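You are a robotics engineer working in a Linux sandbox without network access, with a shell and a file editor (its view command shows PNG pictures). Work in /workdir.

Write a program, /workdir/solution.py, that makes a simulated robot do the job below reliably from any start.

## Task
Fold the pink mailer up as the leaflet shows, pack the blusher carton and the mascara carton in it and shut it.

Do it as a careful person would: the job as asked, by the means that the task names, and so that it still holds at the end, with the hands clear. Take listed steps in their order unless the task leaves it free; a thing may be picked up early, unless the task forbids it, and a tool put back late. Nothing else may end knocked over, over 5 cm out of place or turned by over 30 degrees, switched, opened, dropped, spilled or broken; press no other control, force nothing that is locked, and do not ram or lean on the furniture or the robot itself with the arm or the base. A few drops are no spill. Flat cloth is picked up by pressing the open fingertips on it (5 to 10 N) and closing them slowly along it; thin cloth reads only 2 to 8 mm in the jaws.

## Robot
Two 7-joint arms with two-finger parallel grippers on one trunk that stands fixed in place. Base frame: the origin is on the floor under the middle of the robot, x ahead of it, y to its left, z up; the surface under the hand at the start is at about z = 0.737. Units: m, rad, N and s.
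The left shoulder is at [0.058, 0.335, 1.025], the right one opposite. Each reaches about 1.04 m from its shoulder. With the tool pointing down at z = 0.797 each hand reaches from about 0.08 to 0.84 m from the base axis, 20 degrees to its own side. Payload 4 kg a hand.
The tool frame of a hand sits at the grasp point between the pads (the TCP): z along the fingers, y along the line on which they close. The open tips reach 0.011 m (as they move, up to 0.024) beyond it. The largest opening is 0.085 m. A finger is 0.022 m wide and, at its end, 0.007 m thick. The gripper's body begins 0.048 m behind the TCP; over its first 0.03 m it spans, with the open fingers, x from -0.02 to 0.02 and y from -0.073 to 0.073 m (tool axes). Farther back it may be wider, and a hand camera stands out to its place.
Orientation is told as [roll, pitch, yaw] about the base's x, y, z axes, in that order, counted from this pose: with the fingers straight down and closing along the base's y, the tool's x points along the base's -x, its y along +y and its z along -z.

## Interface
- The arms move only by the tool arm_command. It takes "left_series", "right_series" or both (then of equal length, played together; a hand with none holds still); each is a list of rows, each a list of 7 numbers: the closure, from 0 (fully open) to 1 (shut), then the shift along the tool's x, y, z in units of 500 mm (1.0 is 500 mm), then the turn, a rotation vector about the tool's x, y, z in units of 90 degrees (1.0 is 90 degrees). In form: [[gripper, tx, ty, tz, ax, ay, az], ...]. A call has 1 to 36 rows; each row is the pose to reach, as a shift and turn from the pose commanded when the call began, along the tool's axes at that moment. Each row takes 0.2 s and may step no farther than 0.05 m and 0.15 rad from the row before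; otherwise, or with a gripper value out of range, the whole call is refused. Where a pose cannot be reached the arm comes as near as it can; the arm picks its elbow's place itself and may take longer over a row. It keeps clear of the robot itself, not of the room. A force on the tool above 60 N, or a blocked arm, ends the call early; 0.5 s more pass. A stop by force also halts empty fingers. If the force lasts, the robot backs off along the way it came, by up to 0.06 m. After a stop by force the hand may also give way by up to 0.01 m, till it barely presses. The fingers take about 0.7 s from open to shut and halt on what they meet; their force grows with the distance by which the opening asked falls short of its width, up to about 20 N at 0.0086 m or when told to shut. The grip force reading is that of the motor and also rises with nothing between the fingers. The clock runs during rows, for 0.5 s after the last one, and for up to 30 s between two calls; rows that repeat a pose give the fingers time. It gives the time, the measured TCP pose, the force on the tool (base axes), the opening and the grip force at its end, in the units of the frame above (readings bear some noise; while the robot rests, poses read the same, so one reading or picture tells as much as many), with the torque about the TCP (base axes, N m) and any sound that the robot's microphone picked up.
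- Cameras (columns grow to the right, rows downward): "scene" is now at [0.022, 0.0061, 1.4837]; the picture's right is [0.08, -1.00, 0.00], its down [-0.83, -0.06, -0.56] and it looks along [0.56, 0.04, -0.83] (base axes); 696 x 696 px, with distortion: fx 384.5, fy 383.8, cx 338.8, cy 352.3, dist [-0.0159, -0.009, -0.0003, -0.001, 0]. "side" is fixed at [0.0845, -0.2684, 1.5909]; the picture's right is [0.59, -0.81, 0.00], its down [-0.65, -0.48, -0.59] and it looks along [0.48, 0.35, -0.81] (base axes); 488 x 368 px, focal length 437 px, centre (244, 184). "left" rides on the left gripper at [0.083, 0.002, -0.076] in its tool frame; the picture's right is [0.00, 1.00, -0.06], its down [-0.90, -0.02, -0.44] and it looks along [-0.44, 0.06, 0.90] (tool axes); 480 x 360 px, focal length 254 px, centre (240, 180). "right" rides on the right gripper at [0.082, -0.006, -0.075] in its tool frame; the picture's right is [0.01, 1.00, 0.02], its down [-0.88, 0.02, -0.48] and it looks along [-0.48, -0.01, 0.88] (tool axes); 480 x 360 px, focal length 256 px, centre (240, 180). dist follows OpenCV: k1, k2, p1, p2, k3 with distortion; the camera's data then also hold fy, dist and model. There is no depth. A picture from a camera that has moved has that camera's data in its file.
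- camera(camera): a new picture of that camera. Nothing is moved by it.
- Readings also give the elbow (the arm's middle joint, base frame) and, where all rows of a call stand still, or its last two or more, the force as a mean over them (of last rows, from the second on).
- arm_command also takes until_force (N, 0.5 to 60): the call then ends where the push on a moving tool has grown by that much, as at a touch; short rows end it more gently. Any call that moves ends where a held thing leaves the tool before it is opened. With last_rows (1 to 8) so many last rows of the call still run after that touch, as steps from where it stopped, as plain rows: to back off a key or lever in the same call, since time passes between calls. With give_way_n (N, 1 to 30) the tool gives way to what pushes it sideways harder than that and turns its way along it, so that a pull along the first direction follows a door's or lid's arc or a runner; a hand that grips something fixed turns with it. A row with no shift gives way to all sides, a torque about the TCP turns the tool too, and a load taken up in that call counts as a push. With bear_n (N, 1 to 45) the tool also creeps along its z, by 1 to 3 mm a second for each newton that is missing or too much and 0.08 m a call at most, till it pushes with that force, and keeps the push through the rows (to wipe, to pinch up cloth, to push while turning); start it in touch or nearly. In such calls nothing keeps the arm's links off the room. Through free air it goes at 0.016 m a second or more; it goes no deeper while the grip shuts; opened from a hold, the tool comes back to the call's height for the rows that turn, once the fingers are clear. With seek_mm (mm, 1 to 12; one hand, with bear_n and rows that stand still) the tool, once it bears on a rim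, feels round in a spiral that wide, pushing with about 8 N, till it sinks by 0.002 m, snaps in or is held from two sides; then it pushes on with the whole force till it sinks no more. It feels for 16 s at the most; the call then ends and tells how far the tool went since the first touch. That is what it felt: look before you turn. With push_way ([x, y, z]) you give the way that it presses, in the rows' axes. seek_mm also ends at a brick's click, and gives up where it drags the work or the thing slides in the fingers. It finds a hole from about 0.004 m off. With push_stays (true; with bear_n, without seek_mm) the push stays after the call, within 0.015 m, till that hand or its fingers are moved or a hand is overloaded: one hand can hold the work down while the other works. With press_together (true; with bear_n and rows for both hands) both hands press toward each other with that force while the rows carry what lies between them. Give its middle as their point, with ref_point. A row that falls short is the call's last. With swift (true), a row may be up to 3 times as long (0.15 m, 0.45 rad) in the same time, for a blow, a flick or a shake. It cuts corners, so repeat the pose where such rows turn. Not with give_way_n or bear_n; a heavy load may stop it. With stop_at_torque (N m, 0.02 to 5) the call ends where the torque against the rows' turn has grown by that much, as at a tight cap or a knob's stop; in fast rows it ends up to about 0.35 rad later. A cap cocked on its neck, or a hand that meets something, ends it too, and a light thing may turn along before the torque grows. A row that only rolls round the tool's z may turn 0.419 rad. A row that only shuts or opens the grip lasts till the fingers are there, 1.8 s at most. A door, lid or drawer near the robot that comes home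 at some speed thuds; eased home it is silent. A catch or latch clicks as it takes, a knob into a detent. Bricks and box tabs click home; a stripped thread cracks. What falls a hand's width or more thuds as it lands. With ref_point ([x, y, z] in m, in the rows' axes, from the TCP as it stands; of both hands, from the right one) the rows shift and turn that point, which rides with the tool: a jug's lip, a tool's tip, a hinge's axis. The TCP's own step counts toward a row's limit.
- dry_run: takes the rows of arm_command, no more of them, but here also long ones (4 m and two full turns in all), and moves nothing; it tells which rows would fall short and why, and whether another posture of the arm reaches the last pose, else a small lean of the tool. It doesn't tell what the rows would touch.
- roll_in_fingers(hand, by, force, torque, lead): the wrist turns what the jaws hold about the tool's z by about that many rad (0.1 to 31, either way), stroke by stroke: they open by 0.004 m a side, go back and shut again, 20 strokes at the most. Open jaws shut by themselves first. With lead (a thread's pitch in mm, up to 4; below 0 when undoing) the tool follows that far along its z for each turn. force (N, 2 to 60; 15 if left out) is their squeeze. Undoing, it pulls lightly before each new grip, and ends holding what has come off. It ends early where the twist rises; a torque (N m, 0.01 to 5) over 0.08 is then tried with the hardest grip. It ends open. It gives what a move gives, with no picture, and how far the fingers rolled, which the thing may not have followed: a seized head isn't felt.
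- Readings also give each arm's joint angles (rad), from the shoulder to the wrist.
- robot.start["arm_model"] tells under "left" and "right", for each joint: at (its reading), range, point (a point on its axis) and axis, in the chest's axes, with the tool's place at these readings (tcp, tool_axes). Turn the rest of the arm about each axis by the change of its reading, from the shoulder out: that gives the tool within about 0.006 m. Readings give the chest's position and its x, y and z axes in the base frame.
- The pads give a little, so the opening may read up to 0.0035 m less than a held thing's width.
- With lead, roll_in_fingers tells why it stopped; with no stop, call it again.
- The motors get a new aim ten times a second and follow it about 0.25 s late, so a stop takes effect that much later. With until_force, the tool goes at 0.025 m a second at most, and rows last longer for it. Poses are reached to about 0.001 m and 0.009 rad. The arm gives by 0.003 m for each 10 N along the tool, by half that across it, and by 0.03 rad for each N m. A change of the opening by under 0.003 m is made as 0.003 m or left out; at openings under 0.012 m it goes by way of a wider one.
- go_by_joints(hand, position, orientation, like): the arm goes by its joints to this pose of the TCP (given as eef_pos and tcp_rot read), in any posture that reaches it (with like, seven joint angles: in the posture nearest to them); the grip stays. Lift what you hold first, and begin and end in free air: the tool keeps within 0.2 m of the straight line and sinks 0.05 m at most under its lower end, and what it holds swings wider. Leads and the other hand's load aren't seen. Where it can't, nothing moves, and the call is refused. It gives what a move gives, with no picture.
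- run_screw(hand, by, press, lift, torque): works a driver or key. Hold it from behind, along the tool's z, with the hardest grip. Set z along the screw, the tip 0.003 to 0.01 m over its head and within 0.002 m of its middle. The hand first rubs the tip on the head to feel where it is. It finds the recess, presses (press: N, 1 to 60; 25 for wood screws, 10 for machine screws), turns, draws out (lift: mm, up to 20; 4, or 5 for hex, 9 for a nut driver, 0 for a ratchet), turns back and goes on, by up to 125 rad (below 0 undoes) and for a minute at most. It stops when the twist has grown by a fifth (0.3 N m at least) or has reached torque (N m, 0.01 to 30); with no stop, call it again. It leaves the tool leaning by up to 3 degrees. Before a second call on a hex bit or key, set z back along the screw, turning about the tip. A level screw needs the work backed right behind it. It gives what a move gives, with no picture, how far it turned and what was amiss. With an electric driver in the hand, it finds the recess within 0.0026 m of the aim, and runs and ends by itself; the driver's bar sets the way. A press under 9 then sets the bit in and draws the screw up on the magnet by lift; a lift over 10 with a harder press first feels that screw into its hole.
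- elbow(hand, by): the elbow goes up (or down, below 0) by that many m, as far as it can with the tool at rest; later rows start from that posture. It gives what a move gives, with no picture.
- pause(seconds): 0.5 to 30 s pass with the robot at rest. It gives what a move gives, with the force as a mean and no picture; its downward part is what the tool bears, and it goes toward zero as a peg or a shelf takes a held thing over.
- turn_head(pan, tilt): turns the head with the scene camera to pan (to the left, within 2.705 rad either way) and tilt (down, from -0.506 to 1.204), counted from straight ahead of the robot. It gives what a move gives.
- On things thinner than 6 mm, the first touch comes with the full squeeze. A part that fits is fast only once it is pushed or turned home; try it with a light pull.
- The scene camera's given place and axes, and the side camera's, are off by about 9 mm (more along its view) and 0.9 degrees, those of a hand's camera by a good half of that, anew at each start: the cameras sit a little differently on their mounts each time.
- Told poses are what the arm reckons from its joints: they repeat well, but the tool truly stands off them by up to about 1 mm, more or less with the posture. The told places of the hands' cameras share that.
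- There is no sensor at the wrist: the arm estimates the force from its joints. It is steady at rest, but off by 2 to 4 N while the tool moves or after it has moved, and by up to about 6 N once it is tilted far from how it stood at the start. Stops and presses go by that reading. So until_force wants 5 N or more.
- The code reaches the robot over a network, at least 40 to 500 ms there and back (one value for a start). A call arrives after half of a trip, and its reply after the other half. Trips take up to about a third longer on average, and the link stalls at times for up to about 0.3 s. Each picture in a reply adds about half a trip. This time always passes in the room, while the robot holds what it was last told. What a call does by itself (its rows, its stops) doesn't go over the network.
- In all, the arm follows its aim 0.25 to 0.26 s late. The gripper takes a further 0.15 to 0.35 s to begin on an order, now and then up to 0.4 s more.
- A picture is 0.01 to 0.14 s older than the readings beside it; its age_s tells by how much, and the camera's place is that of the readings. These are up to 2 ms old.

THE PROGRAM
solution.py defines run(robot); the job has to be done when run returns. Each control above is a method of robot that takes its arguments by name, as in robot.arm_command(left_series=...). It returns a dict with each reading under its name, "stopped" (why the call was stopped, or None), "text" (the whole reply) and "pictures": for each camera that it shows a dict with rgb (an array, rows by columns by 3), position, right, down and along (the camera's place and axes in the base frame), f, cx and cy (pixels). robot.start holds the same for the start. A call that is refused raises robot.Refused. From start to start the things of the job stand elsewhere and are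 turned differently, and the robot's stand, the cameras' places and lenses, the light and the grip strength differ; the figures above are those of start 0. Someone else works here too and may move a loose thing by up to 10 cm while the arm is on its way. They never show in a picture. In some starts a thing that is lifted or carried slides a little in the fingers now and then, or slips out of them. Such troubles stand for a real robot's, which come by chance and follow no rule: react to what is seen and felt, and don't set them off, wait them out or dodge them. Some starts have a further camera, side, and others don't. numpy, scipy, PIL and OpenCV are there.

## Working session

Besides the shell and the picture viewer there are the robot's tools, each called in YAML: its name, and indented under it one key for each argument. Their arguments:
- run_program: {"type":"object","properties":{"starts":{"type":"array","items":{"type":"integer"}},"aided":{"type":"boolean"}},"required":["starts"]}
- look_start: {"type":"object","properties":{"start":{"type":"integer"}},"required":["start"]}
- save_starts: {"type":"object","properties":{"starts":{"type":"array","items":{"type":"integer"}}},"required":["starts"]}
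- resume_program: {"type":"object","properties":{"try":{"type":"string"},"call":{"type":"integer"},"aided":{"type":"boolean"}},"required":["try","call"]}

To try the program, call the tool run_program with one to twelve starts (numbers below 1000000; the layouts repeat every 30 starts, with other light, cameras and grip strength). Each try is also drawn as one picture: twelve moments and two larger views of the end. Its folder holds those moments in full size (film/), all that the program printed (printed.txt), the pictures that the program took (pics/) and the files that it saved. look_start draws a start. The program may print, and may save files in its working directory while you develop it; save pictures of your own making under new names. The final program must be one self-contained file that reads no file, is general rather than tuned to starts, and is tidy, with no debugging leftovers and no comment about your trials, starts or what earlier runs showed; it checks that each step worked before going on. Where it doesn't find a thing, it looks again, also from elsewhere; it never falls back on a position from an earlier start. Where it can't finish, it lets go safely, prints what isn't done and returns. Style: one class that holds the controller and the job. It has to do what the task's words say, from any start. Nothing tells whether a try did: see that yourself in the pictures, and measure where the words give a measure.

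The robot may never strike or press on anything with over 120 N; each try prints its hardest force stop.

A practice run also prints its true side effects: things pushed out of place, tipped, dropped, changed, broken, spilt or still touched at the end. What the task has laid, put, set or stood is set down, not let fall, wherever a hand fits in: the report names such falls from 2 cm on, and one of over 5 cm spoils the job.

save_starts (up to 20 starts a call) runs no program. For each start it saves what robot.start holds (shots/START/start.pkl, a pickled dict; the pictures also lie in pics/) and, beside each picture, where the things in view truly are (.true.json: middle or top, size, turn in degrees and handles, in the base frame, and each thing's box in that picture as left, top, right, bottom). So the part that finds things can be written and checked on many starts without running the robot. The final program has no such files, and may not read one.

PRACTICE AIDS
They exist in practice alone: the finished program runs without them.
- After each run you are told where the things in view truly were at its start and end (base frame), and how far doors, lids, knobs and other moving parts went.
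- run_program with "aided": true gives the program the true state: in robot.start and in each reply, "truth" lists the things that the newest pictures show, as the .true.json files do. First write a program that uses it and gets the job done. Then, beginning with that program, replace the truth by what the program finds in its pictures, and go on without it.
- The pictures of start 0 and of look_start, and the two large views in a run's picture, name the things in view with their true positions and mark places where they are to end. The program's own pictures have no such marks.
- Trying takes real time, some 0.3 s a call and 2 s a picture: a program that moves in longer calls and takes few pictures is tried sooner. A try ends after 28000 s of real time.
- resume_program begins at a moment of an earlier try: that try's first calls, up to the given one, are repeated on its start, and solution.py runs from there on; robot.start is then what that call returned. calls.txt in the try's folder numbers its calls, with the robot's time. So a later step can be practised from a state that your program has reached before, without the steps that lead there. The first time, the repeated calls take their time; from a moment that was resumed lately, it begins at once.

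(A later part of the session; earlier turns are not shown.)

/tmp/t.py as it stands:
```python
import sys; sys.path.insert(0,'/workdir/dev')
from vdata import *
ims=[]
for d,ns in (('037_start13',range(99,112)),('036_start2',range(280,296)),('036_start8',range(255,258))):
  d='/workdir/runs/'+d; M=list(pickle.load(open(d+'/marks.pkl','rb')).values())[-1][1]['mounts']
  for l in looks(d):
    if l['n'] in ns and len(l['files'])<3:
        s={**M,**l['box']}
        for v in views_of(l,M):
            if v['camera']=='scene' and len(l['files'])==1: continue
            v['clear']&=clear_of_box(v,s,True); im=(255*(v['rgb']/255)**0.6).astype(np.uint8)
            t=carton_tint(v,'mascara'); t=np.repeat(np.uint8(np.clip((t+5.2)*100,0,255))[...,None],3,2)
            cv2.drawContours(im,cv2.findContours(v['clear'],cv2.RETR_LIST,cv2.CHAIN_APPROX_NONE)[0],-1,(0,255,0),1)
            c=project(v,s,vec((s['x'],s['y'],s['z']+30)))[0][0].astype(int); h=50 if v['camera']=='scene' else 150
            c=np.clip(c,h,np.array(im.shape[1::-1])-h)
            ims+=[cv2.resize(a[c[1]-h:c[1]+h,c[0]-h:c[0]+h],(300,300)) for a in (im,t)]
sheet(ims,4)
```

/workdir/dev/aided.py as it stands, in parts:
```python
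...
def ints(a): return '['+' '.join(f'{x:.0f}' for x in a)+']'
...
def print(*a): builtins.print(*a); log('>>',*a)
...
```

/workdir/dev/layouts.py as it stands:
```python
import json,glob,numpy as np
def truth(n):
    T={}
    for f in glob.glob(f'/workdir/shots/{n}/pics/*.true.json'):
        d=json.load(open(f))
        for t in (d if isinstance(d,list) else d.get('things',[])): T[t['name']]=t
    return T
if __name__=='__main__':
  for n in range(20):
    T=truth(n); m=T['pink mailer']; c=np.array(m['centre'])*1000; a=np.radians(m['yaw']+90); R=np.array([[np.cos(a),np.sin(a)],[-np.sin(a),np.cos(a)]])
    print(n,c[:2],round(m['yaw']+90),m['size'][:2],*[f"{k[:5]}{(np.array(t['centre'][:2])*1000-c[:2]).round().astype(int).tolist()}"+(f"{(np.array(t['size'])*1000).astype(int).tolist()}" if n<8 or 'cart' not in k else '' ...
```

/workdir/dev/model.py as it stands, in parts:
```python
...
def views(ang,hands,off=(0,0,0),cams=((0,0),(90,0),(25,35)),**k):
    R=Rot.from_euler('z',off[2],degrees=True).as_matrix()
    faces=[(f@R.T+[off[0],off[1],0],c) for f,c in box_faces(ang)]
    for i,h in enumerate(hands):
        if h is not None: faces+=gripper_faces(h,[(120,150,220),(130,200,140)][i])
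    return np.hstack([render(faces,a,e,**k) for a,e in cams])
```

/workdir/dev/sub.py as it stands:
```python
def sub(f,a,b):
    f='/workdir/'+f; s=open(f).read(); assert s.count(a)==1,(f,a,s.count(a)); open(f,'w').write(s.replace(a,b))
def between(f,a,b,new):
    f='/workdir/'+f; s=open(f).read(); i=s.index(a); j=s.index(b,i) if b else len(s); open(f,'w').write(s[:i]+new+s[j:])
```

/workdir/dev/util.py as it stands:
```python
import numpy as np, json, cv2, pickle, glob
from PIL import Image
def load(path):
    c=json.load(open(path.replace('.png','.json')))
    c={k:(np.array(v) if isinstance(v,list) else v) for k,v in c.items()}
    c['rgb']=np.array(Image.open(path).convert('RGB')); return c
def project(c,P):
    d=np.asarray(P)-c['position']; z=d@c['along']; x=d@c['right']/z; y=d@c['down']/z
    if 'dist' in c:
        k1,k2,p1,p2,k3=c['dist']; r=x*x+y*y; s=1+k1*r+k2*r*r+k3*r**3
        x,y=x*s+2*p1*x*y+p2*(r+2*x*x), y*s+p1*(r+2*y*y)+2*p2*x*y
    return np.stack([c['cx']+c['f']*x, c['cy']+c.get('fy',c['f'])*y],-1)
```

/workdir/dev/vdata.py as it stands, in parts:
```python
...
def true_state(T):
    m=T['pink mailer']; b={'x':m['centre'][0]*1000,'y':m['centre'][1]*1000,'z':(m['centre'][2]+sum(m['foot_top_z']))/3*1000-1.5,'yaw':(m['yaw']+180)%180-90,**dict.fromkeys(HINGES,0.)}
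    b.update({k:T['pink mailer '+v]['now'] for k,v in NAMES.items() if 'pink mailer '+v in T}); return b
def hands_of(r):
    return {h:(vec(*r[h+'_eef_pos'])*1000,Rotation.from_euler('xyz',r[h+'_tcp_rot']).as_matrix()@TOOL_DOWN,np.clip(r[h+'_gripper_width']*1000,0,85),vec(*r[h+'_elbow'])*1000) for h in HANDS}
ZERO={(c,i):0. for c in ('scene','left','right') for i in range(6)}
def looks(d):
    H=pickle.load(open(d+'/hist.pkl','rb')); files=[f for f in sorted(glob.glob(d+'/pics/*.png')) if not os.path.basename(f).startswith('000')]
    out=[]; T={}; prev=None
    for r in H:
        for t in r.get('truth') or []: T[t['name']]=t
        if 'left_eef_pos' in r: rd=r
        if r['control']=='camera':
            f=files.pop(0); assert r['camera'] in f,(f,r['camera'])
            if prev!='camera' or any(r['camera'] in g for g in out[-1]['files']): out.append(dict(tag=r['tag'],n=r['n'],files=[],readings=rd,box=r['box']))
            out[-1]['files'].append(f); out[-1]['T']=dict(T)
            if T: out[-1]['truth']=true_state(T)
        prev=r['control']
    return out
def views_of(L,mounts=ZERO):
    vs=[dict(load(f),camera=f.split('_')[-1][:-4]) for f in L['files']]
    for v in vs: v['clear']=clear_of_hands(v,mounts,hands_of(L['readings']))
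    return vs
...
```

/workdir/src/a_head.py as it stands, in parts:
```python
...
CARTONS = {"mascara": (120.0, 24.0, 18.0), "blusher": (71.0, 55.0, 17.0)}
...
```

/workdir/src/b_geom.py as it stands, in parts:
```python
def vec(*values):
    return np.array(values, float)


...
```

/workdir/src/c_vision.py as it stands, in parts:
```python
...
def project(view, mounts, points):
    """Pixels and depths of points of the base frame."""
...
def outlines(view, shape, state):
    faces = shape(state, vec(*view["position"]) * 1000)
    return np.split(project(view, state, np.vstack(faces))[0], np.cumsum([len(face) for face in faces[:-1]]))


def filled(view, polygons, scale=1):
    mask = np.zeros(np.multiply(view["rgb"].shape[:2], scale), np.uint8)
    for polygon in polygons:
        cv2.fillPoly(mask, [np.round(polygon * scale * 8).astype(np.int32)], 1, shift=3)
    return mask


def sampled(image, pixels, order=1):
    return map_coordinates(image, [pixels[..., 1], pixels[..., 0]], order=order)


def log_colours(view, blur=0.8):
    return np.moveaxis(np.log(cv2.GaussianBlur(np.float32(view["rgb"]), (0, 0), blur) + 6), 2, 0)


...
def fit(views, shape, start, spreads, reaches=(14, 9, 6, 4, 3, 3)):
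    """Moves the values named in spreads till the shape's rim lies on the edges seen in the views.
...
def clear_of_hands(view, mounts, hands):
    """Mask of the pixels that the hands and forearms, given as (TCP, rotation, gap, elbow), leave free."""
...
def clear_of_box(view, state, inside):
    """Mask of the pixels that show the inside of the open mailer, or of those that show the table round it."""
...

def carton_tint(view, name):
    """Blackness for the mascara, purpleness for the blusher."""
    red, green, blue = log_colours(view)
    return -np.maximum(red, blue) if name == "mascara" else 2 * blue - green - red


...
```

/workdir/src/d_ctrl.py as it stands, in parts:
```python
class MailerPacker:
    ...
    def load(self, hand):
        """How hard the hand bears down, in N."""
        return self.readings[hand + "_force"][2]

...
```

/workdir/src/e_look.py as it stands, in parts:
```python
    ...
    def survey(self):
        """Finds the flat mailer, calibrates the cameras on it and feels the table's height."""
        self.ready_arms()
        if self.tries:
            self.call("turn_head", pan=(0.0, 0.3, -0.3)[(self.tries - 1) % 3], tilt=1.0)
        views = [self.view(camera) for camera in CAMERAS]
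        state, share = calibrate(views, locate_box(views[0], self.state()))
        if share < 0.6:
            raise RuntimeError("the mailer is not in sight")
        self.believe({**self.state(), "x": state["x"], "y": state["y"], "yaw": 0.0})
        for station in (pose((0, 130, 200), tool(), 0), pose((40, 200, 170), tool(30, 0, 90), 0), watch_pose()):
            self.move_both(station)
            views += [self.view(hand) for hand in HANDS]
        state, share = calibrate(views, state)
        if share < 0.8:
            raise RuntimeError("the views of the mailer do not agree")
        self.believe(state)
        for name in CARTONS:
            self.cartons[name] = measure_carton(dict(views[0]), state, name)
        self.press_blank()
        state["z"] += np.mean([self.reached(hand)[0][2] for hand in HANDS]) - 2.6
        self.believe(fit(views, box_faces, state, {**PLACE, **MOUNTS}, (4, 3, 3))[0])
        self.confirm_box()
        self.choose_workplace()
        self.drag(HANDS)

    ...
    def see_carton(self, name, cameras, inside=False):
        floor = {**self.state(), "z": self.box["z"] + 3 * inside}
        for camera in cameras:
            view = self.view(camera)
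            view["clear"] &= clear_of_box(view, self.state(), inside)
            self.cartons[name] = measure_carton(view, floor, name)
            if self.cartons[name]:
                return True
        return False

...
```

View /workdir/v/a.png

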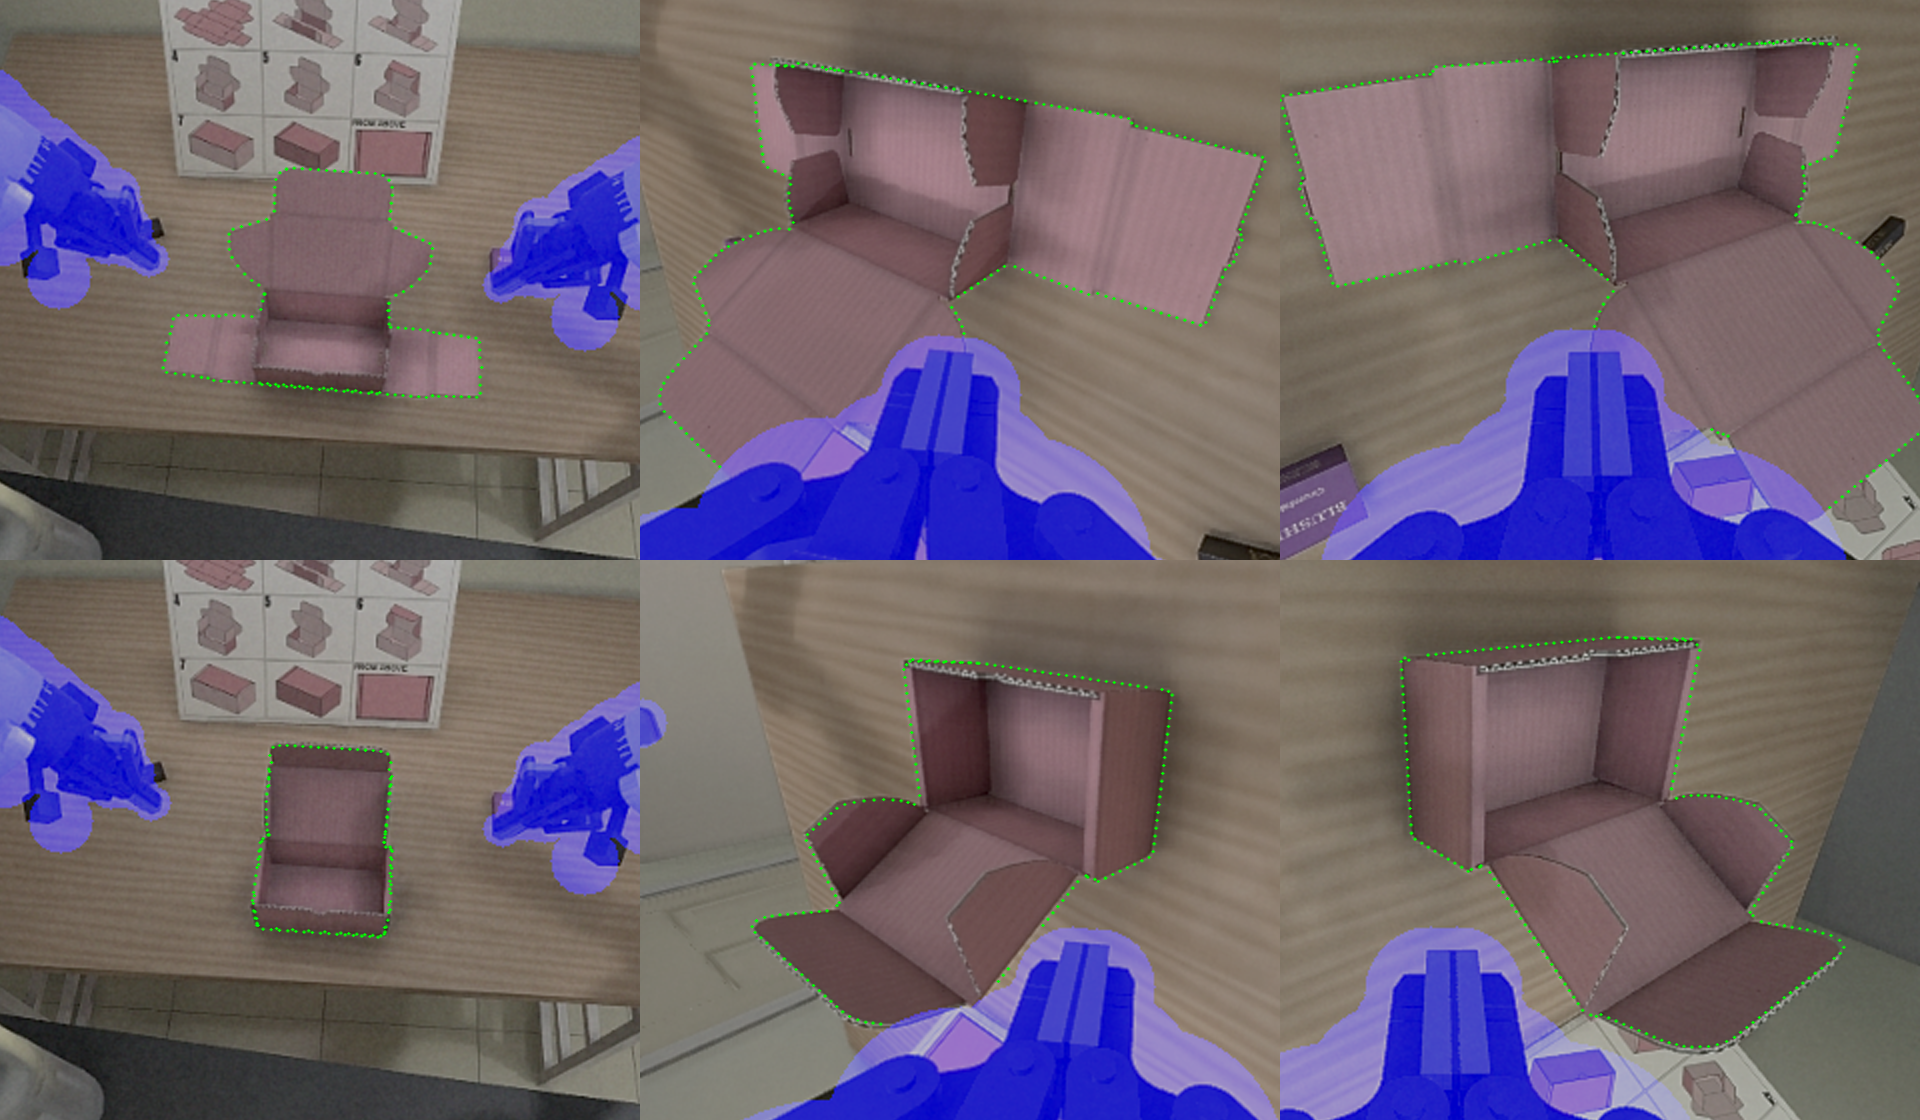

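```bash
cd /workdir && rm v/a.png; ls runs/037_start13/pics/*.png | wc -l; ls runs/037_start13/pics/*.png | sed 's/.*\///' | tr '\n' ' '; python - <<'E'
import sys; sys.path.insert(0,'dev')
from sub import *
sub('dev/vdata.py',"""            f=files.pop(0); assert r['camera'] in f,(f,r['camera'])
            if prev!='camera' or""","""            f=f"{d}/pics/{r['n']+off:03d}_{r['camera']}.png"
            if not os.path.exists(f): continue
            if prev!='camera' or not out or""")
sub('dev/vdata.py',"    out=[]; T={}","    off=int(os.path.basename(files[-1])[:3])-[r['n'] for r in H if r['control']=='camera'][-1]\n    out=[]; T={}")
E
python /tmp/t.py
```

```text
57
220_right.png 221_scene.png 222_left.png 223_right.png 225_scene.png 241_scene.png 242_left.png 243_right.png 245_scene.png 256_scene.png 257_left.png 258_right.png 260_scene.png 272_scene.png 273_left.png 274_right.png 276_scene.png 287_scene.png 288_left.png 289_right.png 291_scene.png 296_scene.png 306_scene.png 307_left.png 308_right.png 310_scene.png 312_left.png 318_scene.png 325_left.png 326_scene.png 328_scene.png 329_left.png 330_right.png 333_right.png 334_scene.png 336_scene.png 337_left.png 338_right.png 340_scene.png 341_left.png 342_right.png 345_right.png 346_scene.png 348_right.png 349_left.png 350_scene.png 352_scene.png 353_left.png 354_right.png 357_right.png 358_scene.png 360_right.png 361_left.png 362_scene.png 364_scene.png 365_left.png 366_right.png 
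```

View /workdir/v/a.png

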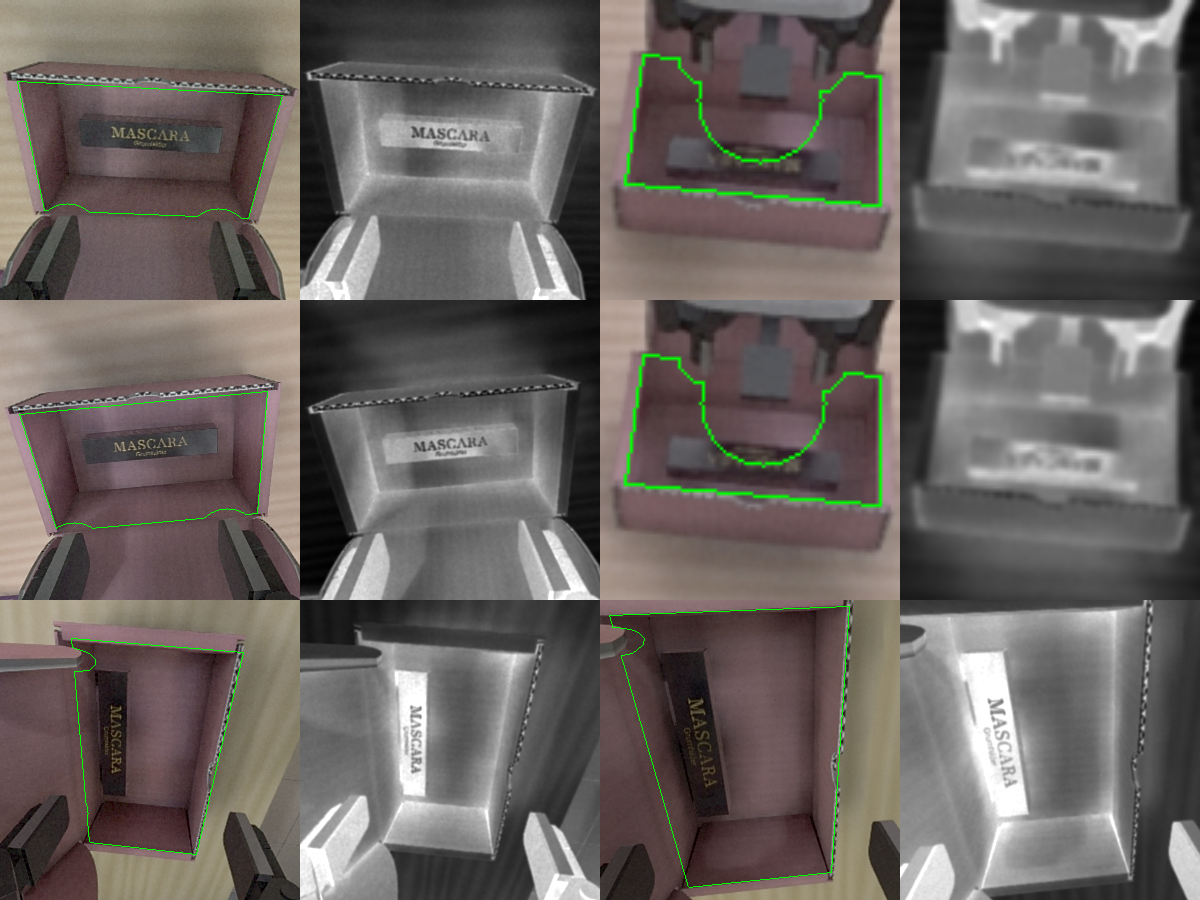

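```bash
cd /workdir && rm v/a.png; python - <<'E'
import sys; sys.path.insert(0,'dev')
from sub import *
between('src/c_vision.py','def carton_tint',None,'''def carton_tint(view, name, inside):
    """What sets a carton off: purple for the blusher; for the mascara black, or lack of pink in the shady box."""
    red, green, blue = log_colours(view)
    if name == "blusher":
        return 2 * blue - green - red
    return 4 * green - 2.8 * red - 1.5 * blue if inside else 0.7 * blue - 1.7 * red


def locate_carton(view, tint, state, name):
    """The place where a patch of the carton's size stands out most from all four sides, and by how much."""
    length, width, height = CARTONS[name]
    xs, ys = np.meshgrid(np.arange(-150, 1250, 4.0), np.arange(-700, 700, 4.0))
    pixels, _ = project(view, state, np.c_[xs.ravel(), ys.ravel(), np.full(xs.size, state["z"] + 14)])
    pixels = pixels.reshape(*xs.shape, 2)
    seen = (sampled(view["clear"], pixels, 0) > 0) & (xs > state["x"] - 130) & (xs < 950)
    table = sampled(tint, pixels)
    table = np.float32(np.clip(table - np.median(table[seen]), -0.3, 1.5) * seen if seen.any() else seen)
    rows, columns = int(width / 4) | 1, int(length / 4) | 1
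    found = []
    for yaw in range(0, 180, 5):
        turn = cv2.getRotationMatrix2D((175, 175), yaw, 1)
        level = cv2.warpAffine(table, turn, table.shape)
        flanks = [np.roll(cv2.blur(level, size), side * shift, axis) for side in (1, -1)
                  for size, shift, axis in (((columns, 3), rows // 2 + 4, 0), ((3, rows), columns // 2 + 4, 1))]
        _, score, _, peak = cv2.minMaxLoc(cv2.blur(level, (columns, rows)) - np.maximum(np.max(flanks, 0), 0))
        found.append((score, yaw, *cv2.invertAffineTransform(turn) @ (*peak, 1)))
    score, yaw, column, row = max(found)
    return {"x": xs[0, 0] + 4 * column, "y": ys[0, 0] + 4 * row, "z": state["z"], "yaw": yaw,
            "length": length, "width": width, "height": height}, score


def measure_carton(view, state, name, inside=False):
    """Finds the carton in a view and fits its place and size; None where it is not clearly seen."""
    tint = carton_tint(view, name, inside)
    carton, score = locate_carton(view, tint, state, name)
    state = {**state, **carton}
    mask = filled(view, outlines(view, carton_faces, state))
    size = np.sqrt(mask.sum())
    around = cv2.dilate(mask, np.ones((int(size / 2) | 1,) * 2, np.uint8)) & ~mask & view["clear"]
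    if score < 0.35 or not around.any():
        return None
    low, high = np.median(tint[around > 0]), np.median(tint[mask > 0])
    view = {**view, "evidence": (tint - low) / max(high - low, 0.3)}
    spreads = {"x": 20, "y": 20, "yaw": 20, "length": 5, "width": 4, "height": 2}
    state, share = fit([view], carton_faces, state, spreads, np.maximum(3, np.round(size / vec(7, 10, 15, 25, 25))))
    return {key: state[key] for key in carton} if share > 0.6 else None

''')
sub('src/e_look.py','measure_carton(view, floor, name)','measure_carton(view, floor, name, inside)')
sub('src/e_look.py','measure_carton(dict(views[0]), state','measure_carton(views[0], state')
E
cat > dev/t_carton.py <<'E'
"""usage: t_carton.py [shots] rundirs..."""
import sys; sys.path.insert(0,'/workdir/dev')
import vdata; from vdata import *
from layouts import truth
I={}
_l,_f=vdata.locate_carton,vdata.fit
def l_(*a): r=_l(*a); I.update(s=r[1],q=0); return r
def f_(*a): r=_f(*a); I['q']=r[1]; return r
vdata.locate_carton=l_; vdata.fit=f_
def err(c,t):
    i=f"s{I['s']:.2f} q{I['q']:.2f} "
    if c is None: return i+'None'
    if t is None: return i+ints([c['x'],c['y'],c['yaw']])
    return i+ints([c['x']-t['centre'][0]*1000,c['y']-t['centre'][1]*1000,(c['yaw']-t['yaw']+90)%180-90,c['length']-t['size'][0]*1000,c['width']-t['size'][1]*1000])
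for d in sys.argv[1:]:
  if d=='shots':
    for n in range(20):
        T=truth(n); st=pickle.load(open(f'/workdir/shots/{n}/start.pkl','rb')); v=dict(st['pictures']['scene'],camera='scene'); v['clear']=clear_of_hands(v,ZERO,hands_of(st))
        s={**ZERO,**true_state(T)}; print(n,*[err(measure_carton(v,s,k),T[k+' carton']) for k in CARTONS])
    continue
  print(d); M=list(pickle.load(open(d+'/marks.pkl','rb')).values())[-1][1]['mounts']
  for l in looks(d):
    k=l['tag']
    if k not in CARTONS or len(l['files'])>2: continue
    s={**M,**l['box']}
    for v in views_of(l,M):
        ins=v['camera']!='scene' and abs(v['position'][1]*1000-s['y'])<100
        v['clear']&=clear_of_box(v,s,ins)
        print(' ',l['n'],v['camera'],'in' if ins else 'out',*[err(measure_carton(v,dict(s,z=s['z']+3*ins),k,ins),l['T'].get(k+' carton')) for k in CARTONS],sep=' | ')
E
time python dev/t_carton.py shots runs/037* runs/036_start2 runs/036_start8
```

```text
0 s1.12 q0.98 [-24 -6 0 -4 -2] s1.14 q0.98 [-18 12 1 -4 -4]
1 s0.96 q0.98 [-14 38 1 1 -0] s1.07 q0.97 [-6 16 1 -0 -1]
2 s0.96 q0.97 [-9 7 -2 -1 -3] s0.99 q0.97 [-13 17 -0 -3 -6]
3 s0.72 q0.98 [-11 2 -0 -2 -1] s1.21 q0.97 [-5 0 0 -2 -2]
4 s1.05 q0.97 [-16 -15 -0 -3 -2] s1.09 q0.97 [-4 -13 0 -4 -4]
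5 s0.87 q0.98 [21 11 -0 -1 -1] s1.13 q0.98 [20 7 -1 0 -2]
6 s1.00 q0.98 [-10 -3 -1 -4 -2] s0.92 q0.98 [-13 6 -1 -5 -4]
7 s0.87 q0.98 [10 15 0 -1 -2] s1.09 q0.97 [12 16 1 -4 -4]
8 s1.01 q0.98 [17 8 -0 -0 -1] s1.31 q0.97 [16 -9 0 -3 -3]
9 s0.84 q0.98 [-2 9 0 -2 -3] s1.14 q0.97 [4 8 0 -2 -3]
10 s0.95 q0.97 [24 -0 -0 -1 -1] s1.11 q0.97 [22 -10 -1 -0 -3]
11 s0.84 q0.97 [4 -5 0 -0 -3] s1.09 q0.97 [7 -23 1 1 1]
12 s0.92 q0.98 [-16 -5 -0 -2 -2] s1.31 q0.97 [-18 -8 0 -1 -3]
13 s1.10 q0.98 [9 18 -1 -1 -2] s1.03 q0.97 [3 8 -0 -2 -4]
14 s0.97 q0.98 [3 17 -0 -0 -2] s1.14 q0.89 [0 13 -0 1 1]
15 s1.00 q0.96 [9 9 -1 -0 -1] s0.96 q0.97 [4 10 0 -5 -4]
16 s0.89 q0.98 [1 -6 1 -2 -2] s1.07 q0.97 [3 -3 -1 2 3]
17 s0.81 q0.97 [16 16 2 -0 -1] s0.81 q0.97 [22 6 1 -3 -3]
18 s0.95 q0.98 [7 -5 1 -2 -2] s1.14 q0.97 [16 -6 0 -5 -2]
19 s0.77 q0.81 [21 -21 -1 -0 -1] s1.11 q0.97 [26 -15 -1 1 -2]
runs/037_start13
  | 87 | scene | out | s1.13 q0.98 [0 -0 -0 -3 -2] | s1.06 q0.97 [3 -0 0 -3 -4]
  | 89 | left | out | s1.12 q0.98 [0 3 -0 -3 -1] | s0.23 q0.00 None
  | 95 | scene | out | s0.43 q0.61 [-19 -3 25 -0 -1] | s1.05 q0.97 [3 -1 0 -3 -4]
  | 102 | left | in | s0.77 q0.99 [3 1 -1 1 -7] | s0.16 q0.00 None
  | 102 | scene | out | s0.31 q0.00 None | s1.06 q0.97 [3 -1 0 -3 -4]
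  | 110 | right | in | s0.80 q0.98 [3 0 -0 1 -6] | s0.12 q0.00 None
  | 110 | scene | out | s0.40 q0.00 None | s1.07 q0.97 [3 -1 0 -3 -4]
  | 122 | right | in | s0.81 q0.98 [3 0 -0 1 -6] | s0.12 q0.00 None
  | 122 | scene | out | s0.40 q0.00 None | s1.08 q0.97 [3 -1 0 -3 -4]
  | 134 | right | in | s0.79 q0.98 [3 -0 -0 1 -6] | s0.11 q0.00 None
  | 134 | scene | out | s0.40 q0.00 None | s1.08 q0.97 [3 -1 0 -3 -4]
runs/036_start2
  | 295 | left | in | s0.64 q0.77 [2 3 0 -3 -7] | s0.14 q0.00 None
  | 301 | scene | out | s0.61 q0.35 None | s0.97 q0.97 [5 0 0 -2 -5]
  | 304 | left | in | s0.66 q0.81 [2 2 -3 -5 -6] | s0.15 q0.00 None
  | 310 | scene | out | s0.61 q0.35 None | s0.97 q0.97 [5 0 0 -2 -5]
  | 313 | left | in | s0.65 q0.83 [2 1 -1 -5 -6] | s0.15 q0.00 None
runs/036_start8
  | 257 | left | in | s0.63 q0.56 None | s0.15 q0.00 None
  | 263 | scene | out | s0.32 q0.00 None | s1.36 q0.97 [0 -1 0 -4 -3]
  | 266 | right | in | s0.76 q0.70 [0 -1 0 -4 -6] | s0.12 q0.00 None
  | 268 | right | in | s0.00 q0.00 None | s0.00 q0.00 None
  | 274 | scene | out | s0.34 q0.00 None | s1.36 q0.97 [0 -1 0 -4 -4]
  | 277 | right | in | s0.75 q0.73 [0 -1 0 -3 -6] | s0.11 q0.00 None
  | 279 | right | in | s0.00 q0.00 None | s0.00 q0.00 None
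  | 285 | scene | out | s0.32 q0.00 None | s1.37 q0.97 [0 -1 0 -4 -3]
  | 288 | right | in | s0.79 q0.59 None | s0.09 q0.00 None
  | 290 | right | in | s0.00 q0.00 None | s0.00 q0.00 None
real	0m7.708s
user	0m14.630s
sys	0m0.467s
```

```bash
cd /workdir && ls && wc -l src/* && cat dev/cfg.py
```

```text
__pycache__
dev
last.sh
mk.sh
pics
runs
shots
solution.py
src
start0
v
   31 src/a_head.py
   88 src/b_geom.py
   30 src/c_model.py
  297 src/c_vision.py
  147 src/d_ctrl.py
  121 src/e_look.py
  300 src/f_job.py
   80 src/g_pack.py
  103 src/h_top.py
    4 src/z_run.py
 1201 total
FROM=6;TO=None;RESUME=b"\x80\x04\x95T\x07\x00\x00\x00\x00\x00\x00}\x94(\x8c\x03box\x94}\x94(\x8c\x01x\x94\x8c\x16numpy._core.multiarray\x94\x8c\x06scalar\x94\x93\x94\x8c\x05numpy\x94\x8c\x05dtype\x94\x93\x94\x8c\x02f8\x94\x89\x88\x87\x94R\x94(K\x03\x8c\x01<\x94NNNJ\xff\xff\xff\xffJ\xff\xff\xff\xffK\x00t\x94bC\x08P\x10\xd2O\xc7uz@\x94\x86\x94R\x94\x8c\x01y\x94h\x06h\x0cC\x08t\xf2\n\x05.\x97@\xc0\x94\x86\x94R\x94\x8c\x01z\x94h\x06h\x0cC\x08\xe7)DK\x83\x18\x87@\x94\x86\x94R\x94\x8c\x03yaw\x94h\x06h\x0cC\x08\xec\x81\xe3\xe1\xc6\x87\x03\xc0\x94\x86\x94R\x94\x8c\x05front\x94KY\x8c\x04back\x94KY\x8c\x03lid\x94h\x06h\x0cC\x08\xe3\x17\xc1\x95\x87\xd6:\xc0\x94\x86\x94R\x94\x8c\x04flap\x94h\x06h\x0cC\x08\xd9\xa71R\xfas\xfe\xbf\x94\x86\x94R\x94\x8c\x0eleft front ear\x94KY\x8c\rleft back ear\x94KY\x8c\tleft wing\x94h\x06h\x0cC\x08\xdc\x14\xc5\x80\xb4\xa2\xe5?\x94\x86\x94R\x94\x8c\nleft outer\x94KZ\x8c\x08left top\x94K\\\x8c\nleft inner\x94KW\x8c\x0fright front ear\x94h\x06h\x0cC\x08\xc9\xd2\x87\xe7\xef/U@\x94\x86\x94R\x94\x8c\x0eright back ear\x94h\x06h\x0cC\x083\x95 \xffguU@\x94\x86\x94R\x94\x8c\nright wing\x94h\x06h\x0cC\x08\x8e\x85\rn\xd4k\xe1?\x94\x86\x94R\x94\x8c\x0bright outer\x94G\x00\x00\x00\x00\x00\x00\x00\x00\x8c\tright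 top\x94G\x00\x00\x00\x00\x00\x00\x00\x00\x8c\x0bright inner\x94G\x00\x00\x00\x00\x00\x00\x00\x00u\x8c\x06mounts\x94}\x94(\x8c\x05scene\x94K\x00\x86\x94h\x06h\x0cC\x08L\xbb\x17>\xd1\xc2\x06@\x94\x86\x94R\x94hBK\x01\x86\x94h\x06h\x0cC\x08\x94(\xe2\xa3\xc0\x18\x13\xc0\x94\x86\x94R\x94hBK\x02\x86\x94h\x06h\x0cC\x08R\x1er\xe8\xda\xf3&@\x94\x86\x94R\x94hBK\x03\x86\x94h\x06h\x0cC\x08`\x12\xa6\xd8\xf5m\xe0?\x94\x86\x94R\x94hBK\x04\x86\x94h\x06h\x0cC\x08[\xb0U\xb7L\x9a\xe0\xbf\x94\x86\x94R\x94hBK\x05\x86\x94h\x06h\x0cC\x08\x8b\xfb\x84i$5\xe8?\x94\x86\x94R\x94\x8c\x04left\x94K\x00\x86\x94h\x06h\x0cC\x08\x9c\x86y\x04\x1ai\xaf\xbf\x94\x86\x94R\x94h[K\x01\x86\x94h\x06h\x0cC\x08\xde\xff\xa83\xcd\x9d\x0f\xc0\x94\x86\x94R\x94h[K\x02\x86\x94h\x06h\x0cC\x08~\x92\xb4\xa4\xe1b\x05\xc0\x94\x86\x94R\x94h[K\x03\x86\x94h\x06h\x0cC\x08\xb2H\xc9\xc8\xa4C\xc4\xbf\x94\x86\x94R\x94h[K\x04\x86\x94h\x06h\x0cC\x08W\x9a\xa8k\x1a\xc1\xe5\xbf\x94\x86\x94R\x94h[K\x05\x86\x94h\x06h\x0cC\x08\xe4\xcfp/\xc2W\xdb\xbf\x94\x86\x94R\x94\x8c\x05right\x94K\x00\x86\x94h\x06h\x0cC\x08<\xe2\xb0\xfc\xf6w\x02@\x94\x86\x94R\x94htK\x01\x86\x94h\x06h\x0cC\x08\xdf1\x02^\x0c\xb5\xd5?\x94\x86\x94R\x94htK\x02\x86\x94h\x06h\x0cC\x08\xdfoq\xc1\xb7c!@\x94\x86\x94R\x94htK\x03\x86\x94h\x06h\x0cC\x08\x99\x04\xfa}/\x05\xd6?\x94\x86\x94R\x94htK\x04\x86\x94h\x06h\x0cC\x08F|\xeb\x08;\xc4\xbc\xbf\x94\x86\x94R\x94htK\x05\x86\x94h\x06h\x0cC\x08\xf8\xacc\xf2g\xdd\xc7\xbf\x94\x86\x94R\x94u\x8c\x07cartons\x94}\x94(\x8c\x07mascara\x94}\x94(h\x03h\x06h\x0cC\x08\xbeRM\xa2q{\x82@\x94\x86\x94R\x94h\x12h\x06h\x0cC\x08\xbbR\xed<?\xecr@\x94\x86\x94R\x94h\x16h\x06h\x0cC\x08j\xc1\xf6\x8e\xee\x0e\x87@\x94\x86\x94R\x94h\x1ah\x06h\x0cC\x08\x84\x1a\x11]D\xeeT@\x94\x86\x94R\x94\x8c\x06length\x94h\x06h\x0cC\x08<X\x9e40c]@\x94\x86\x94R\x94\x8c\x05width\x94h\x06h\x0cC\x08e\x17\xaf\x99\x98\\6@\x94\x86\x94R\x94\x8c\x06height\x94h\x06h\x0cC\x08T\x14ZD+\xa41@\x94\x86\x94R\x94u\x8c\x07blusher\x94}\x94(h\x03h\x06h\x0cC\x08Z\xa7\xd8\x7f\xd2\xf7\x83@\x94\x86\x94R\x94h\x12h\x06h\x0cC\x08:\xbe\xb6w\x98\x15p\xc0\x94\x86\x94R\x94h\x16h\x99h\x1ah\x06h\x0cC\x08\xd0g\x98\xa0\xadrU@\x94\x86\x94R\x94h\x9dh\x06h\x0cC\x08'\xb9\xfc\xf8`\x99Q@\x94\x86\x94R\x94h\xa1h\x06h\x0cC\x08\xf0\x9d\x10\xa2\xfc\xd0I@\x94\x86\x94R\x94h\xa5h\x06h\x0cC\x08`\xd6\xec\xdc$O0@\x94\x86\x94R\x94uu\x8c\x06locked\x94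]\x94h[a\x8c\tworkplace\x94h\x04\x8c\x0c_reconstruct\x94\x93\x94h\x07\x8c\x07ndarray\x94\x93\x94K\x00\x85\x94C\x01b\x94\x87\x94R\x94(K\x01K\x02\x85\x94h\t\x8c\x02f8\x94\x89\x88\x87\x94R\x94(K\x03h\rNNNJ\xff\xff\xff\xffJ\xff\xff\xff\xffK\x00t\x94b\x89C\x10R\x8d\xa3\xa9KFz@\x00\x00\x00\x00\x00\x80A\xc0\x94t\x94b\x8c\x03aim\x94}\x94(h[h\xc1h\xc3K\x00\x85\x94h\xc5\x87\x94R\x94(K\x01K\x03\x85\x94h\xcb\x89C\x18(=X\xc5\xcb\x05{@\x0e5\xa1\xb0\xb1=e@\x81\xf5\xdb\xc3V\xa7\x8d@\x94t\x94bh\xc1h\xc3K\x00\x85\x94h\xc5\x87\x94R\x94(K\x01K\x03K\x03\x86\x94h\xcb\x89CHs\x92\xd5 \x04\xf8\xef\xbf\x9f\xef\xcbw\x18\x83\xa2?\x02\xd8\xeam\xb3\xec\x99\xbfk\x84\x8c\x11^\x99\xa6?\x11~4\x1b\xf4/\xea?g\x06k\xa7(V\xe2\xbf[\xfc\xa77gT\x11\xbcxI|\xf8\xbcZ\xe2\xbfG\x87\x15Y~6\xea\xbf\x94t\x94bh\x06h\x0cC\x08\x00\x00\x00\x00\x00\x00\x00\x00\x94\x86\x94R\x94\x87\x94hth\xc1h\xc3K\x00\x85\x94h\xc5\x87\x94R\x94(K\x01K\x03\x85\x94h\xcb\x89C\x18\xac\x82\xec\xfc\xcb\xe5y@X\xf5L\x02G\xafm\xc0\x82\xf5\xdb\xc3V\xa7\x8d@\x94t\x94bh\xc1h\xc3K\x00\x85\x94h\xc5\x87\x94R\x94(K\x01K\x03K\x03\x86\x94h\xcb\x89CHy\x92\xd5 \x04\xf8\xef\xbf\xa3\xef\xcbw\x18\x83\xa2?\x08\xd8\xeam\xb3\xec\x99?k\x84\x8c\x11^\x99\xa6?\x14~4\x1b\xf4/\xea?f\x06k\xa7(V\xe2?3\x08X\x91\xce\x96v\xbcuI|\xf8\xbcZ\xe2?H\x87\x15Y~6\xea\xbf\x94t\x94bh\x06h\x0cC\x08\x00\x00\x00\x00\x00\x00\x00\x00\x94\x86\x94R\x94\x87\x94uu."
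PRE="s.adopt_measured(); s.look({'right outer':50,'right top':58,'right inner':50})"
```

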